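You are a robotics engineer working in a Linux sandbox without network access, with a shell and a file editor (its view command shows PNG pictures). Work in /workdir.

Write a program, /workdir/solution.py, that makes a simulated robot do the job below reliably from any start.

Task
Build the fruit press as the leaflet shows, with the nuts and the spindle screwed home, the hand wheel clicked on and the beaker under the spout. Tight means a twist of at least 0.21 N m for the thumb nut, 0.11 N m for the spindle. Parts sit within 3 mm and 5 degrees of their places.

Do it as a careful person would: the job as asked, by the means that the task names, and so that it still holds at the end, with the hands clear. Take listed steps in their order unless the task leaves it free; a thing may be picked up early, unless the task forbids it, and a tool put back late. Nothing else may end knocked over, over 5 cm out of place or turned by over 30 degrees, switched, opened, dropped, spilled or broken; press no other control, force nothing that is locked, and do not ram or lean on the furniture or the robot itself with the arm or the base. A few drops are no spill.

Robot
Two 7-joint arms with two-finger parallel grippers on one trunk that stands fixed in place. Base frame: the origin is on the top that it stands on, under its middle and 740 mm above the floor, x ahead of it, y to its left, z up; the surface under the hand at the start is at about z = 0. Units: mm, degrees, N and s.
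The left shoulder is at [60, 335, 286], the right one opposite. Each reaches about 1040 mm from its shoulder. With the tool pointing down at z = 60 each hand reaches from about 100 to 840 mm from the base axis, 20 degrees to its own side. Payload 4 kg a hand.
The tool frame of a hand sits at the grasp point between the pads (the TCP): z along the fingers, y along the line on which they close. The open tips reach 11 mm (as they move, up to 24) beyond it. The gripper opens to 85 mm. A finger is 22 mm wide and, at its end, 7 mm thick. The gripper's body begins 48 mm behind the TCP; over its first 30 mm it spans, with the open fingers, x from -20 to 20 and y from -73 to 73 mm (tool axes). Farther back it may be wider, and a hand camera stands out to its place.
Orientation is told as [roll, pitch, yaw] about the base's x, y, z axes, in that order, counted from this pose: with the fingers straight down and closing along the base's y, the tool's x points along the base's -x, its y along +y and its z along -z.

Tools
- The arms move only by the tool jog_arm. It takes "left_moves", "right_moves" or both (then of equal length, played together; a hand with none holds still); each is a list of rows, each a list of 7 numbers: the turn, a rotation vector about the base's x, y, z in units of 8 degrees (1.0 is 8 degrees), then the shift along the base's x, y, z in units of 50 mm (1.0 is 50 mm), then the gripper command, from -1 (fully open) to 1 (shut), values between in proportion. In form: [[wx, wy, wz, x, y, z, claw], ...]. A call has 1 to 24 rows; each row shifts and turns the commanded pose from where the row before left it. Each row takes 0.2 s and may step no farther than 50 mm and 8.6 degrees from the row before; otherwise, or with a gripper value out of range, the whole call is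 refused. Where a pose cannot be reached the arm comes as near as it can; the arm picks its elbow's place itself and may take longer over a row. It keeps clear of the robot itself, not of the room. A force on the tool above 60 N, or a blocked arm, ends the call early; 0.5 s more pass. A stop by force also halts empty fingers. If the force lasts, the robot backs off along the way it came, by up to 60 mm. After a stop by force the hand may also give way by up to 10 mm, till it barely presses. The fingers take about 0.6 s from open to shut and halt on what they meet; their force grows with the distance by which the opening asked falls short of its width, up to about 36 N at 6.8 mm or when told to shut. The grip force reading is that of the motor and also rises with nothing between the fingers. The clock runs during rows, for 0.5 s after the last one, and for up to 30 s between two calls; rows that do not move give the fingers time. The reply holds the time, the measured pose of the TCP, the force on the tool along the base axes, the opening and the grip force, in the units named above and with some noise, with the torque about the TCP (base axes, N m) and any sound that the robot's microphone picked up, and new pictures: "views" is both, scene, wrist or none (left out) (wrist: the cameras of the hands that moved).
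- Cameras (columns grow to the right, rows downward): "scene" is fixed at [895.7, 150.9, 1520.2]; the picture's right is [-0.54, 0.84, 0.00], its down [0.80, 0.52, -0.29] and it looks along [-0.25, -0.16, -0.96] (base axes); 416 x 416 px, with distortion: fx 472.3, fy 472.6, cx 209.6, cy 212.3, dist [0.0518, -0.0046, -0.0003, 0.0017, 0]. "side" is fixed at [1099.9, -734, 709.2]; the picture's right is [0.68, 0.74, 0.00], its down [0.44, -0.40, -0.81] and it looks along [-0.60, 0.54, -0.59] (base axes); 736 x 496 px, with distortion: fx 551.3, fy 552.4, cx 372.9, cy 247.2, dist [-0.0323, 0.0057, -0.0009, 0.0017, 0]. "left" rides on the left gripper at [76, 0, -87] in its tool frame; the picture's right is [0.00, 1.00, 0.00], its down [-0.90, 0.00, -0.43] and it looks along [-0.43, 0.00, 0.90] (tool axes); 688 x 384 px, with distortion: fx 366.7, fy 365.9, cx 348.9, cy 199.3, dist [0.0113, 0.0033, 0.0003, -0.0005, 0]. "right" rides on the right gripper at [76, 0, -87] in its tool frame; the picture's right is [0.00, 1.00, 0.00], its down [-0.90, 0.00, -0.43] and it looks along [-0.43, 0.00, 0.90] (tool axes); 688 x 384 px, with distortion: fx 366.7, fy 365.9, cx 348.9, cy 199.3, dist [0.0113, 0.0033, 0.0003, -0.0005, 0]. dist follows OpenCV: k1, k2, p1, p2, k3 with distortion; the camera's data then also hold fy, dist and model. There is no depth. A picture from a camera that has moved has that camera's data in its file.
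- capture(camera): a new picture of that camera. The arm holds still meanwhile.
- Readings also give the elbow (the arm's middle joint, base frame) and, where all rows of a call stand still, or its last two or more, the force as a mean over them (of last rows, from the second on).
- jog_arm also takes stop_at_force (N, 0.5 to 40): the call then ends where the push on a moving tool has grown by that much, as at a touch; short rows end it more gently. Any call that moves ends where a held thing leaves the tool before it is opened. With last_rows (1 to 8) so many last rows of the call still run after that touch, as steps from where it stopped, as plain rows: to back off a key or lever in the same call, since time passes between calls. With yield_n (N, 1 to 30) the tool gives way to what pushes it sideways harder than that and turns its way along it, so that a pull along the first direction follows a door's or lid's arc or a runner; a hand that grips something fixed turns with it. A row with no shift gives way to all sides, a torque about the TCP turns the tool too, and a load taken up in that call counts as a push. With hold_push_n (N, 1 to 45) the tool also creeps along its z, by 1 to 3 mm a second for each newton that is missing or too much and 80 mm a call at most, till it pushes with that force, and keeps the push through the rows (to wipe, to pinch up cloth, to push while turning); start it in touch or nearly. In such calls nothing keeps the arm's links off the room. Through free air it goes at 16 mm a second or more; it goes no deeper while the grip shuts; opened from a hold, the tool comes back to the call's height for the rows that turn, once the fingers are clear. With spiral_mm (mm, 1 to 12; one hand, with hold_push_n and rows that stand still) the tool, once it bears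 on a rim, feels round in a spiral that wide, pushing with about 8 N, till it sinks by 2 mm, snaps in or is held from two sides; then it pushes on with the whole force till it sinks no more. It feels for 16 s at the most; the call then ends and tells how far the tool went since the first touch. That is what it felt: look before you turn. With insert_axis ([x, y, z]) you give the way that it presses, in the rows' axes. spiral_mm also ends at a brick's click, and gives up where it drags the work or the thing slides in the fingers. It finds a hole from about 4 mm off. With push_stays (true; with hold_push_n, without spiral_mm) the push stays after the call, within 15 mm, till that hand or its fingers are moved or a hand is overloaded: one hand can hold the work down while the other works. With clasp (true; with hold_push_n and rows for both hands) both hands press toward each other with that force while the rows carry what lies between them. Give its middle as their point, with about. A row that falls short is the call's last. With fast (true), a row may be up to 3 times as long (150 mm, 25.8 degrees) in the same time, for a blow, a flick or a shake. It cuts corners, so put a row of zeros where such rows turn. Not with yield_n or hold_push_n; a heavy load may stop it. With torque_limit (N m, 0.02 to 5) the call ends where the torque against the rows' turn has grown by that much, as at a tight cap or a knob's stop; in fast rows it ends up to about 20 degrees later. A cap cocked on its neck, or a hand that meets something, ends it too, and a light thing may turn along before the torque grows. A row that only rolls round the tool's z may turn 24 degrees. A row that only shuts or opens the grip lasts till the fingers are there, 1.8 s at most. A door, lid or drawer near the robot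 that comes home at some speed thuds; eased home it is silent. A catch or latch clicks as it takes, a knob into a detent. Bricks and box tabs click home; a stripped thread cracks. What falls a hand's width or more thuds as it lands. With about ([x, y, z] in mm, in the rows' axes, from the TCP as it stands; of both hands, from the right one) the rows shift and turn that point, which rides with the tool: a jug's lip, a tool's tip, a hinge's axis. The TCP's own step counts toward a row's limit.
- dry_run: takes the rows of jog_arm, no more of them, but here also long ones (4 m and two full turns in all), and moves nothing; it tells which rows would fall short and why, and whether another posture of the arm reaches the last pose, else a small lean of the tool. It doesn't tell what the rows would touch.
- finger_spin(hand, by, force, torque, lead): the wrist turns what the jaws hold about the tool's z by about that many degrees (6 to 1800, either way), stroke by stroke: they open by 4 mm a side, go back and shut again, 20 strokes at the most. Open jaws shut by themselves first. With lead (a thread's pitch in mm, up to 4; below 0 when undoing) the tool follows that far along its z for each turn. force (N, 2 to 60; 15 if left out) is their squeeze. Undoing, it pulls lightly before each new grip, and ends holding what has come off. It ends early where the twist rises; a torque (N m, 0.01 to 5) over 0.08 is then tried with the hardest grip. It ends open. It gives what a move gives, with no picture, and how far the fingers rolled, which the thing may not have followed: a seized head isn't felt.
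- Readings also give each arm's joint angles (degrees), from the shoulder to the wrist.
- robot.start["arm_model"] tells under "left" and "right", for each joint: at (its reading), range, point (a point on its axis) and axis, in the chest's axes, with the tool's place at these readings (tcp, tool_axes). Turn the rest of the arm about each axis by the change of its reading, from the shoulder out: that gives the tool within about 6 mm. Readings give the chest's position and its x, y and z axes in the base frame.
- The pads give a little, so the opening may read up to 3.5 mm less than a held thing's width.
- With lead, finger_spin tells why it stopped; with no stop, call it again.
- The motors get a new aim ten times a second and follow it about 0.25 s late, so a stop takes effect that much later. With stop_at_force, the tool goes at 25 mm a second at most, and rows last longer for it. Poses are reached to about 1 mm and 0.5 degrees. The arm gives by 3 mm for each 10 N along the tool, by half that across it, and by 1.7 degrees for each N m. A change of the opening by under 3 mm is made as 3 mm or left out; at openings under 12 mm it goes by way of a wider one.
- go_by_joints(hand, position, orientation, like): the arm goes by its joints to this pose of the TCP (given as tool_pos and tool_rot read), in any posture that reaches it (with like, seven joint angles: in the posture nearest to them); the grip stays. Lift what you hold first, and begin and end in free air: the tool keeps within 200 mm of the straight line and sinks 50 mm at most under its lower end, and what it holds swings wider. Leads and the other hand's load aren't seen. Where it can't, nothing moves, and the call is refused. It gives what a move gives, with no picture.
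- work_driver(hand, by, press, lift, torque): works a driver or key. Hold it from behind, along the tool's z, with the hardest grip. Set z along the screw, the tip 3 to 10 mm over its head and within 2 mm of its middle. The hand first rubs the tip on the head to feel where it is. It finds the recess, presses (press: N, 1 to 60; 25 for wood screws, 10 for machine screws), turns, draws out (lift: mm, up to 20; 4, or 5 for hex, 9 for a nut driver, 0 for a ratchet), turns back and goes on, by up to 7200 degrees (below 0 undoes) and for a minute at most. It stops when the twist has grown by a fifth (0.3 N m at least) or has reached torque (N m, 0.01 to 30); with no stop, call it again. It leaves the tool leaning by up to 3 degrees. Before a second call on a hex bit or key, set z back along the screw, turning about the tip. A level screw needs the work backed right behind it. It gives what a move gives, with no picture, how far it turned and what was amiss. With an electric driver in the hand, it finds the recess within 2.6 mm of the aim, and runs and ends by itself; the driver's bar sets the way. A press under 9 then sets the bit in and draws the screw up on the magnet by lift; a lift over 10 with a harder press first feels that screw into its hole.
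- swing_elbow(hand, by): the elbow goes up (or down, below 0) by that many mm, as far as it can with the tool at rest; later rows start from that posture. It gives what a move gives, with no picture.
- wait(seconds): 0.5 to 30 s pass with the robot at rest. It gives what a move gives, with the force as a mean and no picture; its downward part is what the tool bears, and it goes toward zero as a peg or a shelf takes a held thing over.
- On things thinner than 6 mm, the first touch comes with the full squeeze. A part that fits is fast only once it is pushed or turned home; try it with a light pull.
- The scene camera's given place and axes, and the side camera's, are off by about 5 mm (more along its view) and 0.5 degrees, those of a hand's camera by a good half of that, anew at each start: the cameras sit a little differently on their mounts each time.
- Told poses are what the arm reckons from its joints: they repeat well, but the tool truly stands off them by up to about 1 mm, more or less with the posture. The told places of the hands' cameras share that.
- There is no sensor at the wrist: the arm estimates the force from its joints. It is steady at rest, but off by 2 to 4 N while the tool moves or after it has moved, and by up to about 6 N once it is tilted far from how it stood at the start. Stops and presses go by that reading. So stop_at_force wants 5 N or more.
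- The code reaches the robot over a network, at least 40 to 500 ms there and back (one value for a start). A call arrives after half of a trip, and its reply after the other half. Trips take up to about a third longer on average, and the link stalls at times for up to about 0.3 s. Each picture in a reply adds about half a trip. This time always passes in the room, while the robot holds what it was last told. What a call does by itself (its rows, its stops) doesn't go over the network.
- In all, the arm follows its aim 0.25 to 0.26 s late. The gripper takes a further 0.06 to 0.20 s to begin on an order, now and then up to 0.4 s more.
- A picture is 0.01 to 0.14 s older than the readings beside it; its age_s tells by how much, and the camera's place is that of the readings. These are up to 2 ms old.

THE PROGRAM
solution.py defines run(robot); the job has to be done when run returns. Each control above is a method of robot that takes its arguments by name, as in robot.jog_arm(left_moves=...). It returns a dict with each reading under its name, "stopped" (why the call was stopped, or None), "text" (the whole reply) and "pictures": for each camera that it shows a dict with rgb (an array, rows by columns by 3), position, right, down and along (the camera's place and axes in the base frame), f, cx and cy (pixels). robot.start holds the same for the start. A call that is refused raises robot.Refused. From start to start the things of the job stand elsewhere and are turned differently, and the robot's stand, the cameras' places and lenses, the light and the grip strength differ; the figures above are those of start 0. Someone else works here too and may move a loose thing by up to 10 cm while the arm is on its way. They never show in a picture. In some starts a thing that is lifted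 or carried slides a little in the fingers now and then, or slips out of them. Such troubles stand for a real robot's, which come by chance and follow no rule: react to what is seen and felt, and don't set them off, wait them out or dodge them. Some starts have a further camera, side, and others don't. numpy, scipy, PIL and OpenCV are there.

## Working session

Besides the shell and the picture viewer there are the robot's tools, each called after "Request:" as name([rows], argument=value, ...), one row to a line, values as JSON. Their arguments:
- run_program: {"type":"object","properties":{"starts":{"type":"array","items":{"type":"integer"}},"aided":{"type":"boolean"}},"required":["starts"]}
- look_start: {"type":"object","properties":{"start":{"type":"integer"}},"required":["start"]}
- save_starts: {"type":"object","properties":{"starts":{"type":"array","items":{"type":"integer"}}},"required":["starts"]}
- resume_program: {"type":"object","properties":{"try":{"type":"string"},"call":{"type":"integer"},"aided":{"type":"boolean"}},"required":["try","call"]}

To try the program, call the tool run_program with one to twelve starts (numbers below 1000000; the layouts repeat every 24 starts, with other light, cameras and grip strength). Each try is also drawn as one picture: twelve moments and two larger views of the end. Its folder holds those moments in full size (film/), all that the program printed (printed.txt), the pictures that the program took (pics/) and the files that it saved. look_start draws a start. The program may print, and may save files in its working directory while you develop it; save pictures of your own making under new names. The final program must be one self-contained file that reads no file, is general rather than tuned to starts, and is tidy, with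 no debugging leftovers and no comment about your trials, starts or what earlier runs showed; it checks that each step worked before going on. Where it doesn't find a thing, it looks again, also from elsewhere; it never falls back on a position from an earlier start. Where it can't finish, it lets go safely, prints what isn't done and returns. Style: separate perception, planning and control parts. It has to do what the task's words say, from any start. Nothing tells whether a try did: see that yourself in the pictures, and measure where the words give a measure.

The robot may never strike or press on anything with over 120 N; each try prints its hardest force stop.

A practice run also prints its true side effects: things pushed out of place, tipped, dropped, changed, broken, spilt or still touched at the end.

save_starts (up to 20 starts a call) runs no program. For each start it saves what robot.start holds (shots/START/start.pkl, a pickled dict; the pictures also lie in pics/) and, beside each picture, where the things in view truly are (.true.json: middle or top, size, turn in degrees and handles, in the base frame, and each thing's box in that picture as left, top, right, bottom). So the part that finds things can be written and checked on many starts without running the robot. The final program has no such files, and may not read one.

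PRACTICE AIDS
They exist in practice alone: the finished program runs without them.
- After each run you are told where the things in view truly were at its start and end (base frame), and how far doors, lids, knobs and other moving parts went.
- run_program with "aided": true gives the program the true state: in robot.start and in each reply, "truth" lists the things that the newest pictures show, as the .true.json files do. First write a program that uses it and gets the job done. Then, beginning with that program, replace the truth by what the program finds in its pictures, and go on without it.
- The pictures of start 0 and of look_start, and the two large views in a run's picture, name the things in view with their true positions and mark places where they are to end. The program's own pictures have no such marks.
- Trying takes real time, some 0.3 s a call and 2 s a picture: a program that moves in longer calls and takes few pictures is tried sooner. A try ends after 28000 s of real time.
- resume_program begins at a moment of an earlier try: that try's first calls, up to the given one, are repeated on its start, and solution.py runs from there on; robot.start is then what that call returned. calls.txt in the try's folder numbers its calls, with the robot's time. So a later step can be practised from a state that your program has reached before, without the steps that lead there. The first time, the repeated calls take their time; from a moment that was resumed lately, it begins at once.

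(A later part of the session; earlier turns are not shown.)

```bash
cd /workdir/dev; cat src/40_planning.py
```

```text
# ======================================================================================
# Planning: reach, clearance, grasps, viewpoints and routes.
# A stance is a tool pose as six numbers: its position, its lean about x and y, and its yaw,
# which counts on past a half turn so that the wrist is never asked to pass its stop.
# ======================================================================================

CRUISE = 125.0      # above all loose things
SHOVE = 100.0       # how far someone may have moved one
TRUNK = 180.0       # how far the hands keep from the robot's axis


def pose_of(stance):
    return shift(*stance[:3]) @ turn(*stance[3:5]) @ turn(z=stance[5]) @ FINGERS_DOWN


class Limb:
    """The reach of an arm that works with its elbow up."""

    UPPER_ARM, FOREARM, WRIST = 421.0, 314.0, 309.5

    def __init__(self, shoulder):
        self.shoulder = np.array(shoulder, float)
        self.shunned = []       # poses at which something has gone wrong

    def elbow_and_wrist(self, tool):
        wrist = moved(tool, [0, 0, -self.WRIST])
        out = unit(wrist - self.shoulder)
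        span = np.clip(norm(wrist - self.shoulder), 150, self.UPPER_ARM + self.FOREARM)
        along = (self.UPPER_ARM ** 2 - self.FOREARM ** 2 + span ** 2) / (2 * span)
        up = unit(np.dot(DOWN, out) * out - DOWN)
        return self.shoulder + out * along + up * np.sqrt(max(self.UPPER_ARM ** 2 - along ** 2, 0)), wrist

    def posture(self, tool):
        """The span from shoulder to wrist, the wrist's bend and roll, and how far ahead the elbow is."""
        elbow, wrist = self.elbow_and_wrist(tool)
        forearm = (wrist - elbow) @ tool[:3, :3]
        bend = angle_between(forearm, [0, 0, 1])
        level_roll = self.stance(tool)[5] - bearing(wrist - self.shoulder)
        roll = level_roll + wrapped(bearing(forearm) - level_roll) * ramp(bend, 15, 40)
        ahead = (elbow - self.shoulder)[:2] @ unit((wrist - self.shoulder)[:2])
        return norm(wrist - self.shoulder), bend, max(abs(roll), abs(level_roll)), ahead

    def strain(self, tool):
        """How awkward a pose is; infinite if it is out of reach."""
        span, bend, roll, ahead = self.posture(tool)
        clearance = norm(moved(tool, [[0, 0, 0], [0, 0, -self.WRIST]])[:, :2], axis=1).min()
        if not 265 < span < 722 or bend > 112 or roll > 152 or clearance < TRUNK:
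            return np.inf
        shunned = sum(norm((tool - pose)[:3] * [1, 1, 1, 0.002]) < 0.33 for pose in self.shunned)
        return (1.5 * ramp(span, 695, 722) + ramp(bend, 25, 0) + (roll / 150) ** 2 + ramp(roll, 135, 152)
                + 4 * ramp(ahead, 100, 0) + 3 * shunned)

    def stance(self, tool, near=None):
        """The stance of a pose, with the yaw that lies nearest to a given one or to the far side."""
        lean = unit(np.cross(DOWN, tool[:3, 2])) * angle_between(DOWN, tool[:3, 2])
        if near is None:
            near = bearing(moved(tool, [0, 0, -self.WRIST]) - self.shoulder)
        return np.r_[tool[:3, 3], lean[:2], near + wrapped(heading(turn(*-lean) @ tool) - near)]

    def outward_lean(self, point):
        return np.cross(DOWN, unit((point - self.shoulder) * [1, 1, 0]))[:2]

    def raised(self, stance, height=0.0):
        """A stance lifted to a height, and leaning outward as far as the reach demands."""
        stance = np.r_[stance[:2], max(stance[2], height), stance[3:]]
        for _ in range(20):
            span, bend, *_ = self.posture(pose_of(stance))
            if span < 718 and bend < 110:
                break
            stance[3:5] += 2 * self.outward_lean(stance[:3])
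        return stance


def height_of(tool, opening):
    """How far the hand is above the table, less a margin that grows away from its tips."""
    corners = hand_shape(round(opening)).corners
    return (moved(tool, corners)[:, 2] + 0.06 * np.minimum(corners[:, 2], 0)).min()


class Obstacles:
    """The table and the surfaces of the things on it."""

    FAR = 25.0

    def __init__(self, things):
        self.points = np.vstack([thing.skin for thing in things] + [np.zeros((0, 3))])
        self.loose = [thing for thing in things if not thing.built and thing.name not in ("base", "leaflet")]

    def floor(self, start, goal, width):
        """The height that clears all loose things that might have been moved into a lane."""
        lane = np.linspace(start[:2], goal[:2], 20)
        return 20 + max([25] + [moved(thing.pose, thing.shape.corners)[:, 2].max() for thing in self.loose
                                if norm(lane - thing.middle[:2], axis=1).min() < SHOVE + width + thing.shape.size[:2].max() / 2])

    def gap(self, shape, pose):
        """The room that is left round a shape at a pose, counted up to FAR."""
        local = moved(inverse(pose), self.points)
        local = local[((local > shape.corners.min(0) - self.FAR) & (local < shape.corners.max(0) + self.FAR)).all(1)]
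        gap = self.FAR
        for solid in shape.solids:
            near = local[((local - solid.middle) ** 2).sum(1) < (solid.radius + self.FAR) ** 2]
            gap = min(gap, solid.distance(near).min(initial=self.FAR))
        return gap

    def room(self, limb, tool, opening, load=None):
        """The room round the hand, its forearm and a load, which is a thing posed in the tool's frame."""
        hand = hand_shape(round(opening))
        elbow, wrist = limb.elbow_and_wrist(tool)
        tall = self.points[self.points[:, 2] > min(elbow[2], wrist[2]) - 90] - elbow
        share = np.clip(tall @ (wrist - elbow) / limb.FOREARM ** 2, 0, 1)
        forearm = norm(tall - share[:, None] * (wrist - elbow), axis=1).min(initial=np.inf) - 60
        room = min(self.gap(hand, tool), forearm, 3 * height_of(tool, opening))
        if load is None:
            return room
        return min(room, self.gap(load.shape, tool @ load.pose), moved(tool @ load.pose, load.shape.corners)[:, 2].min())

    def room_along(self, limb, tool, opening, way):
        return min(self.room(limb, shift(*way * share) @ tool, opening) for share in (0, 0.15, 0.3, 0.6, 1))


def obstacles_in(scene, *without):
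    """All known things but some. The press counts even while it is lost, where it was last seen."""
    return Obstacles(scene.known(*without) + scene.group(scene.base) * bool(scene.base.lost and scene.ground))


def row_count(start, end, pace, turning=8.0):
    change = end - start
    return max(norm(change[:3]) / pace, (norm(change[3:5]) + abs(change[5])) / turning)


def plan_route(limb, start, goal, obstacles, opening, load=None):
    """Stances that lead up, across and down to a goal with room to spare, or None.

    A load is kept low for as much of the way as it can be.
    """
    corners = np.vstack([hand_shape(round(opening)).corners] + ([moved(load.pose, load.shape.corners)] if load else []))
    floor = obstacles.floor(start, goal, max(load.shape.radius, 50)) if load else CRUISE
    floor *= norm(goal[:2] - start[:2]) > 60

    def room(stance):
        return obstacles.room(limb, pose_of(stance), opening, load)

    def lowest(stance):
        return moved(pose_of(stance), corners)[:, 2].min()

    def is_free(first, last, need, above=-np.inf):
        shares = np.linspace(0, 1, int(row_count(first, last, 12, 5)) + 2)
        return (min(lowest(first), lowest(last)) >= above
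                and all(room(first + (last - first) * share) >= need for share in shares))

    def low_road(first, up, over):
        for share in (0.85, 0.7, 0.55, 0.4, 0.25):
            top = up + (over - up) * share
            height = max(first[2], *(end[2] + floor - lowest(end) for end in (first, top)))
            lifted, foot = (limb.raised(np.r_[end[:2], height, end[3:]]) for end in (first, top))
            if top[2] > height + 40 and is_free(lifted, foot, 18) and is_free(foot, top, 18):
                return [lifted, foot, top]
        return [up]

    def in_the_open(stance, need):
        """A stance from which the hand can rise, beside one that may lie under something."""
        ways = [np.zeros(3), -pose_of(stance)[:3, 2]] + [turn(z=angle)[:3, 0] for angle in range(0, 360, 45)]
        beside = (stance + np.r_[distance * way, 0, 0, 0] for distance in (40, 100) for way in ways)
        return next((other for other in beside if limb.strain(pose_of(other)) < np.inf
                     and is_free(stance, other, need) and is_free(other, limb.raised(other, 400), need)), stance)

    def over_the_top(first, last, leaving, arriving):
        for need in (18, 8):
            for height in np.arange(max(first[2], last[2]), 520, 20):
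                up, over = limb.raised(first, height), limb.raised(last, height)
                if is_free(up, over, need, floor) and is_free(first, up, leaving) and is_free(over, last, arriving):
                    return [first, *(low_road(first, up, over) if load and floor else [up]), over, last, goal]
        return None

    if not load and is_free(start, goal, 18, floor):
        return [goal]
    for spare in (8, 2):
        needs = min(room(start) - 2, spare), np.clip(room(goal) - 2, 0, spare)
        route = over_the_top(start, goal, *needs) or over_the_top(*map(in_the_open, (start, goal), needs), *needs)
        if route:
            return route
    return None


def plan_view(limb, target, distance, camera_bearing, obstacles, opening, obliquity=25.5):
    """A tool pose whose camera looks at a point, from about a bearing and so far off the vertical."""
    choices = []
    for yaw, lean in product(camera_bearing + np.arange(-180, 180, 15), (0, 8, 16, 25.5, 34, 42)):
        tool = pose_of(np.r_[0, 0, 0, lean * limb.outward_lean(target), yaw])
        camera = tool @ CAMERA_IN_TOOL
        tool[:3, 3] = target - distance * camera[:3, 2] - camera[:3, 3]
        cost = (limb.strain(tool) + abs(yaw - camera_bearing) / 20 + lean / 40
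                + abs(angle_between(camera[:3, 2], DOWN) - obliquity) / 10)
        if cost < np.inf:
            choices.append((cost, tool))
    choices.sort(key=lambda choice: choice[0])
    return next((tool for _, tool in choices if obstacles.room(limb, tool, opening) > 18), None)


@dataclass
class Transfer:
    cost: float
    limb: Limb
    part: Thing
    grasp: Grasp
    host: Thing
    seat: Seat              # turned to suit the grasp
    pick: np.ndarray = None     # the part's pose where it is taken, turned likewise

    def target(self, height=0.0, aside=0.0):
        """The part's pose at its seat, or above and beside it."""
        return shift(z=height) @ frame_of(self.host) @ shift(aside) @ self.seat.pose


def way_in(host, seat):
    """The shift from a seat to where a part sets out on the last stretch to it."""
    return frame_of(host)[:3, :3] @ [seat.aside, 0, 4 if seat.aside else seat.hover]


def way_out(part, obstacles):
    """The shift by which a part is best lifted free."""
    if part.host:
        return part.lift * UP
    slants = [part.pose[:3, 2], -part.pose[:3, 2]]
    slants += [unit(rise * UP + turn(z=angle)[:3, 0]) for rise in (1, 0.2) for angle in range(0, 360, 45)]
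    ways = [part.lift * UP] + [1.4 * part.lift * way for way in slants if way[2] > 0.15]
    return max(ways, key=lambda way: min(-1.5, *(obstacles.gap(part.shape, shift(*way * share) @ part.pose)
                                                 for share in (0.2, 0.45, 0.7, 1))))


def best_turn(limb, poses, grasp, obstacles, way):
    """Of some poses of a part, the best for a hand that holds it there and along a way: its cost and the pose."""
    strains = [max(limb.strain(pose @ grasp.tool), limb.strain(shift(*way) @ pose @ grasp.tool)) for pose in poses]
    best = np.inf, None
    for index in np.argsort(strains):
        if strains[index] >= best[0]:
            break
        tool, back = poses[index] @ grasp.tool, poses[index][:3, :3] @ grasp.back
        room = min(obstacles.room_along(limb, tool, grasp.width + grasp.spare, each)
                   for each in [way] + [60 * back] * bool(angle_between(way, back) > 5))
        cost = strains[index] + 3 * ramp(room, 7, 1)
        if room > 1 and cost < best[0]:
            best = cost, poses[index]
    return best


@lru_cache(maxsize=1024)
def can_be_raised(limb, obstacles, x, y, top_bearing):
    """Whether an arm can get at a lying part from its top end, as it must to stand it up."""
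    slant = shift(x, y, 28) @ turn(z=top_bearing) @ shift(30) @ turn(y=45)
    tools = [slant @ turn(z=angle) @ FINGERS_DOWN for angle in (0, 180)]
    return any(limb.strain(tool) < 3 and obstacles.room(limb, tool, 50) > 3 for tool in tools)


def plan_placing(limb, part, grasp, host, seat, obstacles, rest=np.eye(4)):
    """How an arm puts a part, held in some way, into a seat or lays it there; None if it cannot."""
    frame = frame_of(host)
    poses = [frame @ seat.pose @ turn(z=angle) @ rest
             for angle in np.arange(0, 360, seat.period or KINDS[part.name].period or 15)]
    if not host:
        poses = [pose for pose in poses if obstacles.gap(part.shape, pose) > 15 and (
            abs(pose[2, 2]) > 0.6 or can_be_raised(limb, obstacles, *seat.pose[:2, 3], round(bearing(pose[:3, 2]))))]
    cost, place = best_turn(limb, poses, grasp, obstacles, way_in(host, seat))
    return None if place is None else Transfer(cost, limb, part, grasp, host, replace(seat, pose=inverse(frame) @ place))


def plan_transfer(limb, part, host, seat, obstacles):
    """The best way for an arm to take a part to a seat, or None."""
    kind = KINDS[part.name]
    poses = [part.pose @ turn(z=angle) for angle in np.arange(0, 360, kind.period or 15)]
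    lift, best = way_out(part, obstacles), None
    for grasp in sorted(kind.grasps, key=lambda grasp: grasp.cost):
        if best and grasp.cost >= best.cost:
            break
        cost, pick = best_turn(limb, poses, grasp, obstacles, lift)
        plan = None if pick is None else plan_placing(limb, part, grasp, host, seat, obstacles)
        if plan and (not best or plan.cost + cost + grasp.cost < best.cost):
            best = replace(plan, cost=plan.cost + cost + grasp.cost, pick=pick)
    return best


def awkwardness(tool):
    return (angle_between(tool[:3, 2], DOWN) / 45) ** 2


def depth_in_hand(part, grasp):
    """How far a part reaches in between the fingers, from their tips."""
    x, y, z = moved(inverse(grasp.tool), part.shape.skin).T
    return tip_reach(grasp.width) - z[(np.abs(x) < 14) & (np.abs(y) < grasp.width / 2 + 12)].min()


def pinches(part):
    """The grasps of a part that lies anyhow: by any handle, at any lean, and as deep as the table allows."""
    up = part.pose[2, :3]
    for handle in KINDS[part.name].handles:
        length = norm(np.subtract(handle.end, handle.start))
        spine, tip = np.linspace(handle.start, handle.end, int(length) + 1), tip_reach(handle.width)
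        lines = ([turn(z=bearing(up) + angle)[:3, 1] for angle in range(0, 360, 30)] if handle.across is None
                 else [np.multiply(handle.across, side) for side in (-1, 1)])
        count = min(int(length / 16) + 1, 5)
        for line, lean, index in product(lines, range(-60, 61, 10), range(count)):
            if abs(line @ up) > 0.6:
                continue
            down = unit((line @ up) * line - up)
            frame = shift(*spine[int((index + 0.5) / count * length)])
            frame[:3, :3] = np.c_[np.cross(line, down), line, down]
            deepest = frame @ turn(y=lean) @ shift(z=8 - tip)
            least = (2 - height_of(part.pose @ deepest, handle.width + 10)) / -(down @ up)
            for rise in {max(least, each) for each in (0, 4, 8)}:
                tool = shift(*-rise * down) @ deepest
                x, _, z = moved(inverse(tool), spine).T
                held = spine[(np.abs(x) < 10.5) & (z < tip - 0.5) & (z > tip - 30)]
                if len(held) >= 6:
                    point = held.mean(0)
                    cost = 8 / len(held) + norm(point - part.shape.middle) / 45 + 3 * abs(line @ up) + 4 / handle.width
                    yield Grasp(tool, point, handle.width, 10, cost + awkwardness(part.pose @ tool),
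                                (2, 0.6, 2, 1.5, 3, 2.5), -tool[:3, 2])


def as_it_lies(part):
    """The pose in which a part touches the table over the origin, leaning as it does now."""
    return turn(z=-bearing(part.pose[:3, 2])) @ shift(*-part.middle[:2], -part.skin[:, 2].min()) @ part.pose


def rests(part, grasp):
    """The poses in which a held part can be set on the table, each with the one that it comes to rest in."""
    kind = KINDS[part.name]
    spins = [0] if kind.period >= 180 else np.array([90, 270]) - bearing(grasp.tool[:3, 1])
    usual = [[kind.shape.lying(tilt) @ turn(z=spin) for tilt in tilts]
             for tilts in [*zip(kind.tilts, kind.tilts), *kind.topples] for spin in (spins if tilts[0] else [0])]
    usual = [poses for poses in usual if height_of(poses[0] @ grasp.tool, grasp.width + grasp.spare) > 1.5]
    return usual or [[as_it_lies(part)] * 2]


def depth_within(points, probes):
    """How far some probes lie inside the convex outline of some points in a plane."""
    sides = ConvexHull(points).equations
    return -(probes @ sides[:, :2].T + sides[:, 2]).max(1)


def free_spots(ground, obstacles, limbs, part):
    """A few seats on open parts of the table, within the easy reach of some arms and near a part."""
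    axes = [np.arange(low, high, 20) for low, high in zip(np.min(ground, axis=0), np.max(ground, axis=0))]
    grid = np.stack(np.meshgrid(*axes), -1).reshape(-1, 2)
    inside, room = depth_within(ground, grid), cKDTree(obstacles.points[:, :2]).query(grid)[0]
    stretch = np.max([np.abs(norm(grid - limb.shoulder[:2], axis=1) - 480) for limb in limbs], axis=0)
    merit = (np.minimum(room, 90) + 0.3 * np.minimum(inside, 100) - 0.05 * norm(grid - part.middle[:2], axis=1)
             - 0.1 * stretch)
    spots = []
    for index in np.argsort(-merit):
        if inside[index] > 15 and room[index] > 35 and all(norm(grid[index] - spot) > 80 for spot in spots):
            spots.append(grid[index])
    return [Seat(part.name, shift(*spot), 5, 35, 15) for spot in spots[:5]]


def search_places(ground, start):
    """Places from which all of the table that is in use can be searched, the nearest to a point first."""
    grid = start[:2] + 240 * np.array(list(product(range(-5, 6), repeat=2)))
    grid = grid[(depth_within(ground, grid) > -130) & (norm(grid, axis=1) > TRUNK + 50)]
    return grid[np.argsort(norm(grid - start[:2], axis=1))]


def plan_shunts(limb, part, places, obstacles):
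    """Ways to pinch a part and set it down at some places, the more upright first: each transfer and its outcome."""
    in_holders, on_table = ([place for place in places if bool(place[0]) == held] for held in (True, False))
    options = []
    for grasp in pinches(part):
        strain = limb.strain(part.pose @ grasp.tool)
        endings = [(np.eye(4), np.eye(4), in_holders)]
        endings += [(rest, settled, on_table) for rest, settled in rests(part, grasp)]
        for rest, settled, seats in endings:
            after, leaning = part.at(settled), awkwardness(rest @ grasp.tool)
            if seats and strain < np.inf and leaning < 2.1:
                rank = 0 if not after.fallen else 1 if after.tilt < part.tilt - 30 else 2
                options.append((rank, grasp.cost + strain + leaning, grasp, rest, settled, seats))
    options.sort(key=lambda option: option[:2])
    lift, itself = way_out(part, obstacles), Obstacles([part])

    @lru_cache(maxsize=None)
    def pick_cost(grasp):
        tool, opening = part.pose @ grasp.tool, grasp.width + grasp.spare
        clear = (depth_in_hand(part, grasp) < 42 and itself.gap(hand_shape(round(grasp.width + 3)), tool) > 0
                 and min(itself.gap(hand_shape(round(opening)), tool @ shift(z=-back)) for back in (0, 10, 25)) > 1.5)
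        return best_turn(limb, [part.pose], grasp, obstacles, lift)[0] if clear else np.inf

    for rank in range(3):
        usable = islice((option[1:] for option in options if option[0] == rank and pick_cost(option[2]) < np.inf), 30)
        for cost, grasp, rest, settled, seats in sorted(usable, key=lambda option: option[0] + pick_cost(option[1]))[:12]:
            plans = [plan_placing(limb, part, grasp, host, seat, obstacles, rest) for host, seat in seats]
            for plan in sorted(filter(None, plans), key=lambda plan: plan.cost):
                after = replace(part, pose=plan.target() @ inverse(rest) @ settled, host=plan.host, lift=plan.seat.hover)
                yield replace(plan, cost=plan.cost + cost + after.tilt / 10, pick=part.pose), after


@dataclass
class Drag:
    cost: float
    limb: Limb
    part: Thing
    tool: np.ndarray        # its pose with the shut tips on top of the part
    way: np.ndarray


def plan_drag(limb, part, ground, obstacles):
    """How an arm pulls a part that it cannot pinch into the open, under its finger tips; None if it cannot."""
    skin, middle = part.skin, part.middle
    top = skin[np.argmin(norm(skin[:, :2] - middle[:2], axis=1) - 0.5 * skin[:, 2])]
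    ways = np.array([70 * turn(z=angle)[:3, 0] for angle in range(0, 360, 20)])
    depths = depth_within(ground, middle[:2] + ways[:, :2])
    ways = ways[depths > min(depths.mean(), 20) - 10]
    gaps = np.array([[obstacles.gap(part.shape, shift(*way * share) @ part.pose) for share in (0, 0.1, 0.3, 0.6, 1)]
                     for way in ways])
    best = gaps.sum(1).argmax()
    if gaps[best].min() < gaps[best, 0] - 1.5 or gaps[best, -1] < gaps[best, 0] + 5:
        return None
    drags = []
    for lean, side, yaw in product((0, 15, 30), range(0, 360, 45), range(0, 360, 30)):
        tool = turn(z=side) @ turn(y=lean) @ turn(z=yaw) @ FINGERS_DOWN
        corners = moved(tool, hand_shape(0).corners)
        tool = shift(*top - corners[corners[:, 2] < corners[:, 2].min() + 1.5].mean(0)) @ tool
        strain = max(limb.strain(shift(*way) @ tool) for way in (0 * UP, 40 * UP, ways[best]))
        if strain < np.inf and (lean or not side):
            drags.append(Drag(strain + lean / 15, limb, part, tool, ways[best]))
    return next((drag for drag in sorted(drags, key=lambda drag: drag.cost)
                 if min(obstacles.room_along(limb, drag.tool, 0, way) for way in (40 * UP, drag.way)) > 3), None)


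class Strategy:
    """Decides which part is moved next, by which arm and to where."""

    def __init__(self, scene, limbs):
        self.scene = scene
        self.limbs = sorted(limbs, key=lambda limb: norm(limb.shoulder - scene.base.middle))
        self.builder = self.limbs[0]
        self.ground = np.vstack([*scene.ground, np.zeros(2)])       # the robot stands on the table too

    def best(self, plans):
        return min(filter(None, plans), key=lambda plan: plan.cost + 2 * (plan.limb is not self.builder), default=None)

    def places(self, limb, part):
        """Where a part can wait, each as a host (None for the table) and a seat."""
        scene = self.scene
        seats = [(host, seat) for host, seat in scene.holder_seats(part)
                 if not host.lost and obstacles_in(scene, part, host).gap(part.shape, host.pose @ seat.pose) > 12]
        spots = free_spots(self.ground, obstacles_in(scene, part), [limb, self.builder], part)
        return seats + [(None, spot) for spot in spots]

    def building(self, part, *absent):
        """The transfer of a part to its place in the press."""
        seat = next(seat for seat in self.scene.open_steps() if seat.name == part.name)
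        obstacles = obstacles_in(self.scene, part, *absent)
        limbs = [self.builder] if part.name == "stave" else self.limbs
        return self.best(plan_transfer(limb, part, self.scene.base, seat, obstacles) for limb in limbs)

    def shunting(self, part, away_from=None):
        """A transfer that takes a part out of the way, stands it up or brings it within reach."""
        obstacles, verdicts, plans = obstacles_in(self.scene, part), {}, []
        urgent = part.fallen or away_from is not None or self.scene.touches_press(part)
        clear = 100 + part.shape.size[:2].max() / 2
        places = {limb: [(host, seat) for host, seat in self.places(limb, part)
                         if away_from is None or norm((frame_of(host) @ seat.pose)[:2, 3] - away_from[:2]) > clear]
                  for limb in self.limbs}

        def leads_on(after):
            if not after.fallen:
                return bool(self.building(after, part))
            return any(then.tilt < after.tilt - 30 for limb in self.limbs
                       for _, then in islice(plan_shunts(limb, after, places[limb], obstacles), 1))

        def promising(after):
            place = after.pose.round(1).tobytes()
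            verdicts[place] = verdicts[place] if place in verdicts else leads_on(after)
            return verdicts[place]

        for limb in self.limbs:
            shunts = plan_shunts(limb, part, places[limb], obstacles)
            shunts = list(islice(shunts, 10)) if urgent else takewhile(lambda shunt: not shunt[1].fallen, shunts)
            plans.append(next((plan for plan, after in shunts if promising(after)), None))
            if urgent and shunts:
                plans.append(replace(shunts[0][0], cost=shunts[0][0].cost + 4))
        return self.best(plans)

    def unblocking(self, part):
        """A transfer that takes away a neighbour that is in a part's way; a stave may leave its slot for that."""
        step = self.scene.open_steps()[0]
        gaps = {thing: thing.distance(part.skin).min() for thing in self.scene.parts(part)
                if not thing.built or thing.name == step.name == "stave"}
        near = [thing for thing in sorted(gaps, key=gaps.get)[:4] if gaps[thing] < 70]

        def frees(things):
            obstacles = obstacles_in(self.scene, part, *things)
            return any(next(plan_shunts(limb, part, self.places(limb, part), obstacles), None) for limb in self.limbs)

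        if not (near and frees(near)):
            return None
        near.sort(key=lambda thing: not frees([thing]))
        return next(filter(None, (self.shunting(thing, part.middle) for thing in near)), None)

    def dragging(self, part):
        obstacles = obstacles_in(self.scene, part)
        return None if part.host else self.best(plan_drag(limb, part, self.ground, obstacles) for limb in self.limbs)

    def next_transfer(self):
        """What lies astray on the press goes first; then the part for the next step, as directly as it can."""
        step = self.scene.open_steps()[0]
        loose = sorted((part for part in self.scene.parts() if not part.built),
                       key=lambda part: (not part.fallen, -norm(part.middle - self.builder.shoulder)))
        wanted = [part for part in loose if part.name == step.name]
        upright = [part for part in wanted if not part.fallen]
        choices = [(way, part) for part in filter(self.scene.touches_press, loose)
                   for way in [self.building] * (part in upright) + [self.shunting, self.unblocking, self.dragging]]
        choices += [(self.building, part) for part in upright]
        choices += product((self.shunting, self.building, self.unblocking, self.dragging), wanted)
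        return next(filter(None, (way(part) for way, part in dict.fromkeys(choices))), None)

    def putting_down(self, plan, load):
        """The transfer that gets rid of a held part after another one has failed."""
        limb, part, places, rest = plan.limb, plan.part, self.places(plan.limb, plan.part), np.eye(4)
        if plan.host is not self.scene.base:
            places, rest = [place for place in places if not place[0]], as_it_lies(part.at(plan.pick))
        grasp, obstacles = replace(plan.grasp, tool=inverse(load.pose)), obstacles_in(self.scene, part)
        plans = (plan_placing(limb, part, grasp, host, seat, obstacles, rest) for host, seat in places)
        return next((replace(placing, pick=plan.pick) for placing in plans if placing), None)
```

```bash
cd /workdir/dev; cat src/50_control.py; cat fake.py mc.py
```

```text
# ======================================================================================
# Control: the arms' moves, grips and pictures.
# ======================================================================================

class Trouble(Exception):
    """A step did not go as it should."""


class OutOfReach(Trouble):
    """An arm cannot get to a pose."""


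class Failure(Exception):
    """The job cannot be finished."""


class Link:
    """The robot and its latest readings."""

    def __init__(self, robot):
        self.robot = robot
        self.readings = dict(robot.start)
        self.heard = ""

    def call(self, control, **arguments):
        try:
            reply = getattr(self.robot, control)(**arguments)
        except self.robot.Refused as refusal:
            raise Trouble(f"{control} was refused: {refusal}") from refusal
        self.readings.update(reply)
        self.heard += "".join(line for line in reply["text"].splitlines() if line.startswith("heard"))
        return reply

    def view(self, camera):
        return Camera().view(self.call("capture", camera=camera)["pictures"][camera])


def eased(start, goal, pace):
    """Poses, one to a row, on the straight way between two stances; a quick move eases in and out."""
    count = int(np.ceil(row_count(start, goal, pace) - 1e-6))
    ease = [1 / 3, 2 / 3] if pace > 10 and row_count(start, goal, 12, 3) > 1 else []
    speeds = np.array(ease + [1.0] * max(count - len(ease), 0 if ease else 1) + ease[::-1])
    return [pose_of(start + (goal - start) * share) for share in np.cumsum(speeds) / speeds.sum()]


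class Arm:
    MAX_ROWS = 24
    EASY_POSTURE = [0, 15, 0, 90, 0, 75, 0]

    def __init__(self, link, side):
        self.link, self.side = link, side
        self.sign = 1 if side == "left" else -1
        self.limb = Limb(np.add(link.readings["chest position"], [60, 335 * self.sign, 0]))
        self.camera = Camera()
        self.asked = 85.0
        self.load = None        # the held part, posed in the tool's frame
        self.aim = self.yaw = None
        self.take_bearings()
        self.parking = pose_of(np.r_[self.limb.shoulder[:2] + [330, 250 * self.sign], 380, 0, 0, 0])

    def reading(self, name):
        return np.array(self.link.readings[f"{self.side}_{name}"], float)

    @property
    def tool(self):
        pose = shift(*self.reading("tool_pos"))
        pose[:3, :3] = Rotation.from_euler("xyz", self.reading("tool_rot"), degrees=True).as_matrix()
        return pose @ turn(y=180)

    @property
    def stance(self):
        return self.stance_of(self.aim)

    @property
    def opening(self):
        return float(self.reading("grip_width"))

    def stance_of(self, tool):
        """The stance of a pose near the present one."""
        return self.limb.stance(tool, self.yaw)

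    def take_bearings(self):
        """Reads off where the tool is and how far the wrist is wound up."""
        self.aim = self.tool
        self.yaw = bearing(self.aim[:3, 3] - self.limb.shoulder) - self.sign * self.reading("joint angles")[6]

    def jog(self, steps, **options):
        """Sends shifts and turns as rows. Returns why the arm was stopped, or None."""
        rows = [[*(rotation / 8 * min(1, 8.55 / max(norm(rotation), 1e-9))),
                 *(offset / 50 * min(1, 49.8 / max(norm(offset), 1e-9))), 1 - 2 * self.asked / 85]
                for offset, rotation in steps]
        return self.link.call("jog_arm", **{f"{self.side}_moves": np.round(rows, 5).tolist()}, **options)["stopped"]

    def hold(self, rows=1, **options):
        return self.jog([(np.zeros(3), np.zeros(3))] * rows, **options)

    def follow(self, poses, **options):
        """Goes through poses, one to a row. Returns why the arm was stopped, or None.

        Part of what the arm misses a pose by is chance, so the next move makes up for only part of it.
        """
        for first in range(0, len(poses), self.MAX_ROWS):
            chain = [self.aim] + poses[first:first + self.MAX_ROWS]
            stopped = self.jog([step_between(a, b) for a, b in zip(chain, chain[1:])], **options)
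            misses = (norm([step_between(self.tool, pose) for pose in chain], axis=2) / [12, 5]).max(1)
            done = not stopped and misses[-1] < 1
            for pose in chain if done else chain[:misses.argmin() + 1]:
                self.yaw = self.stance_of(pose)[5]
            self.aim = chain[-1] if done else self.tool
            if stopped:
                return stopped
            if not done:
                self.limb.shunned += [poses[0], poses[-1]]
                raise OutOfReach(f"the {self.side} arm does not get to where it is sent")
        miss = norm(self.aim[:3, 3] - self.tool[:3, 3])
        self.aim = blend(self.aim, self.tool, 0.55 + 0.45 * ramp(miss, 1.2, 4))
        return None

    def sail(self, stances, pace=45.0):
        """Goes through free air, straight from each stance to the next."""
        legs = list(zip([self.stance] + stances, stances))
        poses = []
        for start, goal in [leg for leg in legs if row_count(*leg, 2, 1) > 1] or legs[-1:]:
            poses += poses[-1:] + eased(start, goal, pace)
        stopped = self.follow(poses)
        if stopped:
            raise Trouble(f"the {self.side} arm was stopped: {stopped}")

    def move(self, tool, pace=45.0):
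        self.sail([self.stance_of(tool)], pace)

    def rise(self, height, pace=45.0):
        self.move(shift(z=height) @ self.aim, pace)

    def settle(self, tool, tolerance=0.7):
        """Makes up for what the last move missed a pose by."""
        for allowed in (tolerance, 1.5 * tolerance, 2.5 * tolerance):
            if norm(self.tool[:2, 3] - tool[:2, 3]) > allowed:
                self.move(tool)
        if norm(self.tool[:3, 3] - tool[:3, 3]) > 5:
            raise OutOfReach(f"the {self.side} arm does not get to where it is sent")

    def feel(self, tool, force, pace):
        """Goes slowly toward a pose until it is there or pushes with a force. Returns whether it does push."""
        stopped = self.follow(eased(self.stance, self.stance_of(tool), pace), stop_at_force=force)
        if stopped and "force" not in stopped:
            raise Trouble(f"the {self.side} arm was stopped: {stopped}")
        return bool(stopped)

    def grope(self, reach, force):
        """Feels round for a hole under the held part."""
        self.hold(2, hold_push_n=force, spiral_mm=reach, insert_axis=list(DOWN))
        self.aim = shift(z=-0.6 * max(self.reading("contact_force")[2], 0)) @ self.tool

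    def drag(self, way, force):
        """Slides what lies under the finger tips."""
        self.follow(eased(self.stance, self.stance_of(shift(*way) @ self.aim), 5), hold_push_n=force)
        self.aim = self.tool

    def spin(self, angle, pitch, torque=None):
        """Turns what is between the jaws. Returns how far the fingers rolled, and whether the twist rose."""
        options = {"torque": torque} if torque else {"force": 40}
        reply = self.link.call("finger_spin", hand=self.side, by=angle, lead=pitch * np.sign(angle), **options)
        self.take_bearings()
        self.asked = self.opening
        return abs(reply.get("fingers rolled", 0.0)), bool(reply["stopped"])

    def unwind(self):
        """Goes back to an easy posture if the joints have wound up toward their stops."""
        joints = np.abs(self.reading("joint angles"))
        if joints[[0, 2, 4]].max() > 130 or joints[6] > 170:
            self.follow(eased(self.stance, self.limb.raised(self.stance, 400), 45))
            orientation = Rotation.from_matrix((self.parking @ turn(y=180))[:3, :3]).as_euler("xyz", degrees=True)
            self.link.call("go_by_joints", hand=self.side, position=self.parking[:3, 3].tolist(),
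                           orientation=orientation.tolist(), like=self.EASY_POSTURE)
            self.take_bearings()

    def raise_elbow(self):
        sag = self.limb.elbow_and_wrist(self.tool)[0][2] - self.reading("elbow")[2]
        if sag > 80:
            with suppress(Trouble):
                self.link.call("swing_elbow", hand=self.side, by=float(sag))

    def travel(self, tool, obstacles):
        """Goes to a pose by a route that keeps clear of the obstacles."""
        if not self.load:
            self.unwind()
        self.raise_elbow()
        route = plan_route(self.limb, self.stance, self.limb.stance(tool), obstacles,
                           max(self.opening, self.asked), self.load)
        if route is None:
            self.limb.shunned.append(tool)
            raise OutOfReach(f"the {self.side} arm has no free route")
        self.sail(route, 25 if self.load else 45)

    def grip(self, opening):
        self.asked = float(np.clip(opening, 0, 85))
        self.hold()

    def look(self):
        self.hold(views="wrist")
        hand = Thing("hand", hand_shape(round(self.opening)), self.tool)
        return self.camera.view(self.link.readings["pictures"][self.side], hand)
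"""kinematic stand-in for the robot: checks the planning with true poses, no pictures"""
from lib import *
import lib
class Fake:
    class Refused(Exception): pass
    def __init__(s,st):
        s.start=pickle.load(open(f'/workdir/shots/{st}/start.pkl','rb')); s.r=dict(s.start); s.t=0; s.calls=0; s.job=None; s.worst=[0,0,0]; s.r['text']='heard: snap'; s.low=999
    def jog_arm(s,left_moves=None,right_moves=None,**k):
        side='left' if left_moves else 'right'; rows=left_moves or right_moves; arm=s.job.lookout.arms[side=='right']; T=arm.tool; roll=-arm.sign*s.r[side+'_joint angles'][6]
        assert 1<=len(rows)<=24; stop=None; z0=T[2,3]; c=s.job.handling and s.job.handling.plan
        for r in rows:
            r=np.array(r); assert norm(r[:3])*8<=8.6 and norm(r[3:6])<=1
            p=T[:3,3]+r[3:6]*50; T=turn(*r[:3]*8)@T; T[:3,3]=p
            if 'stop_at_force' in k and arm.asked==0 and not arm.load and r[5]<0 and len(rows)>8 and r is not None and T[2,3]<z0-40: stop='force'; break
            if 'stop_at_force' in k and arm.load and r[5]<0:
                d=(T@arm.load.pose)[2,3]-c.target(c.seat.thread)[2,3]
                if d<0: T[2,3]-=d; stop='force'; break
            sp,b,*_=arm.limb.posture(T); roll=roll+wrapped(arm.limb.stance(T)[5]-bearing(moved(T,[0,0,-309.5])-arm.limb.shoulder)-roll)
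            if s.calls>8: s.worst=np.maximum(s.worst,[sp,b,abs(roll)])
        s.r[side+'_tool_pos']=list(T[:3,3]); s.r[side+'_tool_rot']=list(Rotation.from_matrix((T@turn(y=180))[:3,:3]).as_euler('xyz',degrees=True))
        s.r[side+'_joint angles']=[0]*6+[-arm.sign*roll]; s.r[side+'_grip_width']=max((1-rows[-1][6])*42.5,c.grasp.width if arm.asked<1 and c and (arm.load or not any(map(any,np.array(rows)[:,:6]))) else 0)
        s.t+=.2*len(rows)+.8; s.calls+=1; s.r['stopped']=stop; return s.r
    def finger_spin(s,by,**k): return {**s.r,'fingers rolled':by,'stopped':'twist' if by>500 else None}
    def swing_elbow(s,**k): return s.r
    def capture(s,**k): return dict(s.r,pictures=s.start['pictures'])
    def go_by_joints(s,hand,position,orientation,like):
        s.r[hand+'_tool_pos']=position; s.r[hand+'_tool_rot']=orientation; s.r[hand+'_joint angles']=[0]*6+[20]; s.out.append('UNWIND'); return s.r
def setup(st):
    R=Fake(st); job=R.job=Job(R); T=truth_things(truth(f'/workdir/shots/{st}/pics')); R.out=out=[]
    B=[t for t in T if t.name=='base'][0].pose
    for n,sh,guess in(('wheel',WHEEL,(100,350)),('block',BLOCK,(-20,355))):
        for k in range(40):
            P=B@shift(guess[0]-8*k,guess[1]+3*k)
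            if Obstacles(T).gap(sh,P)>20: break
        T.append(Thing(n,sh,P))
    S=job.scene
    for t in S.things:
        if not t.host:
            m=next(x for x in T if x.name==t.name); T.remove(m); S.shove(t,m.pose); t.lost=False; S.ground+=list(moved(t.pose,t.shape.corners)[:,:2])
    LP=pickle.load(open(f'/workdir/tmp/leaf{st%2}.pkl','rb'))[st]; S.fixtures=[Thing('leaflet',LEAFLET,LP)] if LP is not None else []; Scene.track_leaflet=lambda *a:None
    Arm.look=lambda a:type('V',(),dict(hand=Thing('h',None,a.tool),doubt=0))
    lib.fit=lambda *a:Fit(np.eye(4),1,100); Scene.find=lambda *a:None; Scene.find_leaflet=lambda *a:None; Scene.track=lambda *a:True; Scene.refine=lambda *a:True
    Scene.check=Scene.check_staves=lambda *a:[]
    def fake_hunt(self,views,part,place):
        out.append('hunt%d'%len(views)); part.lost=False; h=job.handling
        if h and h.part is part and h.placed and not h.plan.host:
            k=KINDS[part.name]; tilt=part.tilt
            for a,b in k.topples:
                if abs(abs(a)-tilt)<2:
                    ax=unit(np.cross(UP,part.pose[:3,2])); m=shift(*part.middle); part.pose=m@turn(*ax*(abs(b)-tilt))@inverse(m)@part.pose; part.pose=shift(z=-part.skin[:,2].min())@part.pose
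    Scene.hunt=fake_hunt
    for n in KINDS:
        if KINDS[n].grasps: S.colours[n]=[1]
    lib.calibrate=lambda v,t,o:(out.append('cal%d:%s'%(len(v),t.name[:5])),(np.eye(4),t.pose))[1]
    def pr(*a):
        if a[0]=='PLAN':
            e=a[4]==32 and a[1]!='beam'
            out.append('%s%s%s%d'%(a[1][:2],a[2][0].upper(),'e' if e else '',round((a[5]-e)*15)) if a[6]=='base' else '[%s%s>%s w%g c%.1f]'%(a[1],a[2][0].upper(),a[6],a[4],a[3]))
        elif a[0]=='DRAG': out.append('[DRAG%s]'%a[2][0].upper())
        elif a[0].startswith(('Try','Not','Giv')): out.append(a[0])
    lib.print=pr
    return R,job
def trial(st):
    R,job=setup(st); t=time.time(); job.run()
    print(st,' '.join(R.out).replace(' .','.'),'| calls',R.calls,'t',round(R.t),np.round(R.worst),'cpu',round(time.time()-t),flush=True)
if __name__=='__main__':
    for st in sys.argv[1:]: trial(int(st))
"""Monte Carlo of recoveries with the kinematic stand-in: mc.py NAMES COUNT SEED"""
from fake import *
import lib
def prebuild(job,name,rng):
    S=job.scene; k=int(rng.choice([i for i,s in enumerate(STEPS) if s.name==name]))
    for seat in STEPS[:k]:
        p=min((p for p in S.parts() if p.name==seat.name and not p.built),key=lambda p:norm(p.middle-S.base.middle)*(-1 if rng.random()<.3 else 1))
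        p.pose,p.host,p.built,p.lift=S.base.pose@seat.pose,S.base,seat,seat.hover
    if name=='stave':
        # the stray is the last one left
        for seat in STEPS[k:7]:
            p=next(p for p in S.parts() if p.name==seat.name and not p.built); p.pose,p.host,p.built,p.lift=S.base.pose@seat.pose,S.base,seat,seat.hover
    if name=='nut' and k==12:
        seat=STEPS[12]; p=next(p for p in S.parts() if p.name==seat.name and not p.built); p.pose,p.host,p.built,p.lift=S.base.pose@seat.pose,S.base,seat,seat.hover
    return next(p for p in S.parts() if p.name==name and not p.built)
def case(name,seed):
    rng=np.random.default_rng(seed); st=int(rng.integers(24)); R,job=setup(st); S=job.scene; job.lookout.begin()
    part=prebuild(job,name,rng); kind=KINDS[name]; origin=part.middle; part.host=None; part.lift=30
    tilt=rng.choice([t for t in kind.tilts if t] or [0])
    while True:
        xy=origin[:2]+(S.base.middle[:2]-origin[:2])*rng.random()+rng.normal(size=2)*70
        pose=shift(*xy)@turn(z=rng.uniform(0,360))@kind.shape.lying(tilt)@turn(z=0 if kind.period>=180 else rng.uniform(0,360))
        pose=shift(z=-moved(pose,kind.shape.corners)[:,2].min())@pose
        part.pose=pose; gap=min(obstacles_in(S,part).gap(part.shape,pose),min(t.distance(part.skin).min() for t in S.known(part)))
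        if gap>0.3 and xy[0]<770: break
    n=len(S.open_steps()); t=time.time(); loc=moved(inverse(S.base.pose),part.middle)[:2].round(); ok=False
    for i in range(14):
        try: job.advance()
        except Trouble as e:
            R.out.append(f'!{e}')
            if 'no arm' in str(e): break
        if len(S.open_steps())<n: ok=True; break
    print('  ' if ok else '**',name,seed,'st',st,'tilt',tilt,'at',loc,'gap',round(gap),' '.join(o for o in R.out if not o.startswith(('cal','UNW'))),'cpu',round(time.time()-t),flush=True)
if __name__=='__main__':
    for name in sys.argv[1].split(','):
        for seed in range(int(sys.argv[3]),int(sys.argv[3])+int(sys.argv[2])): case(name.replace('_',' '),seed)
```

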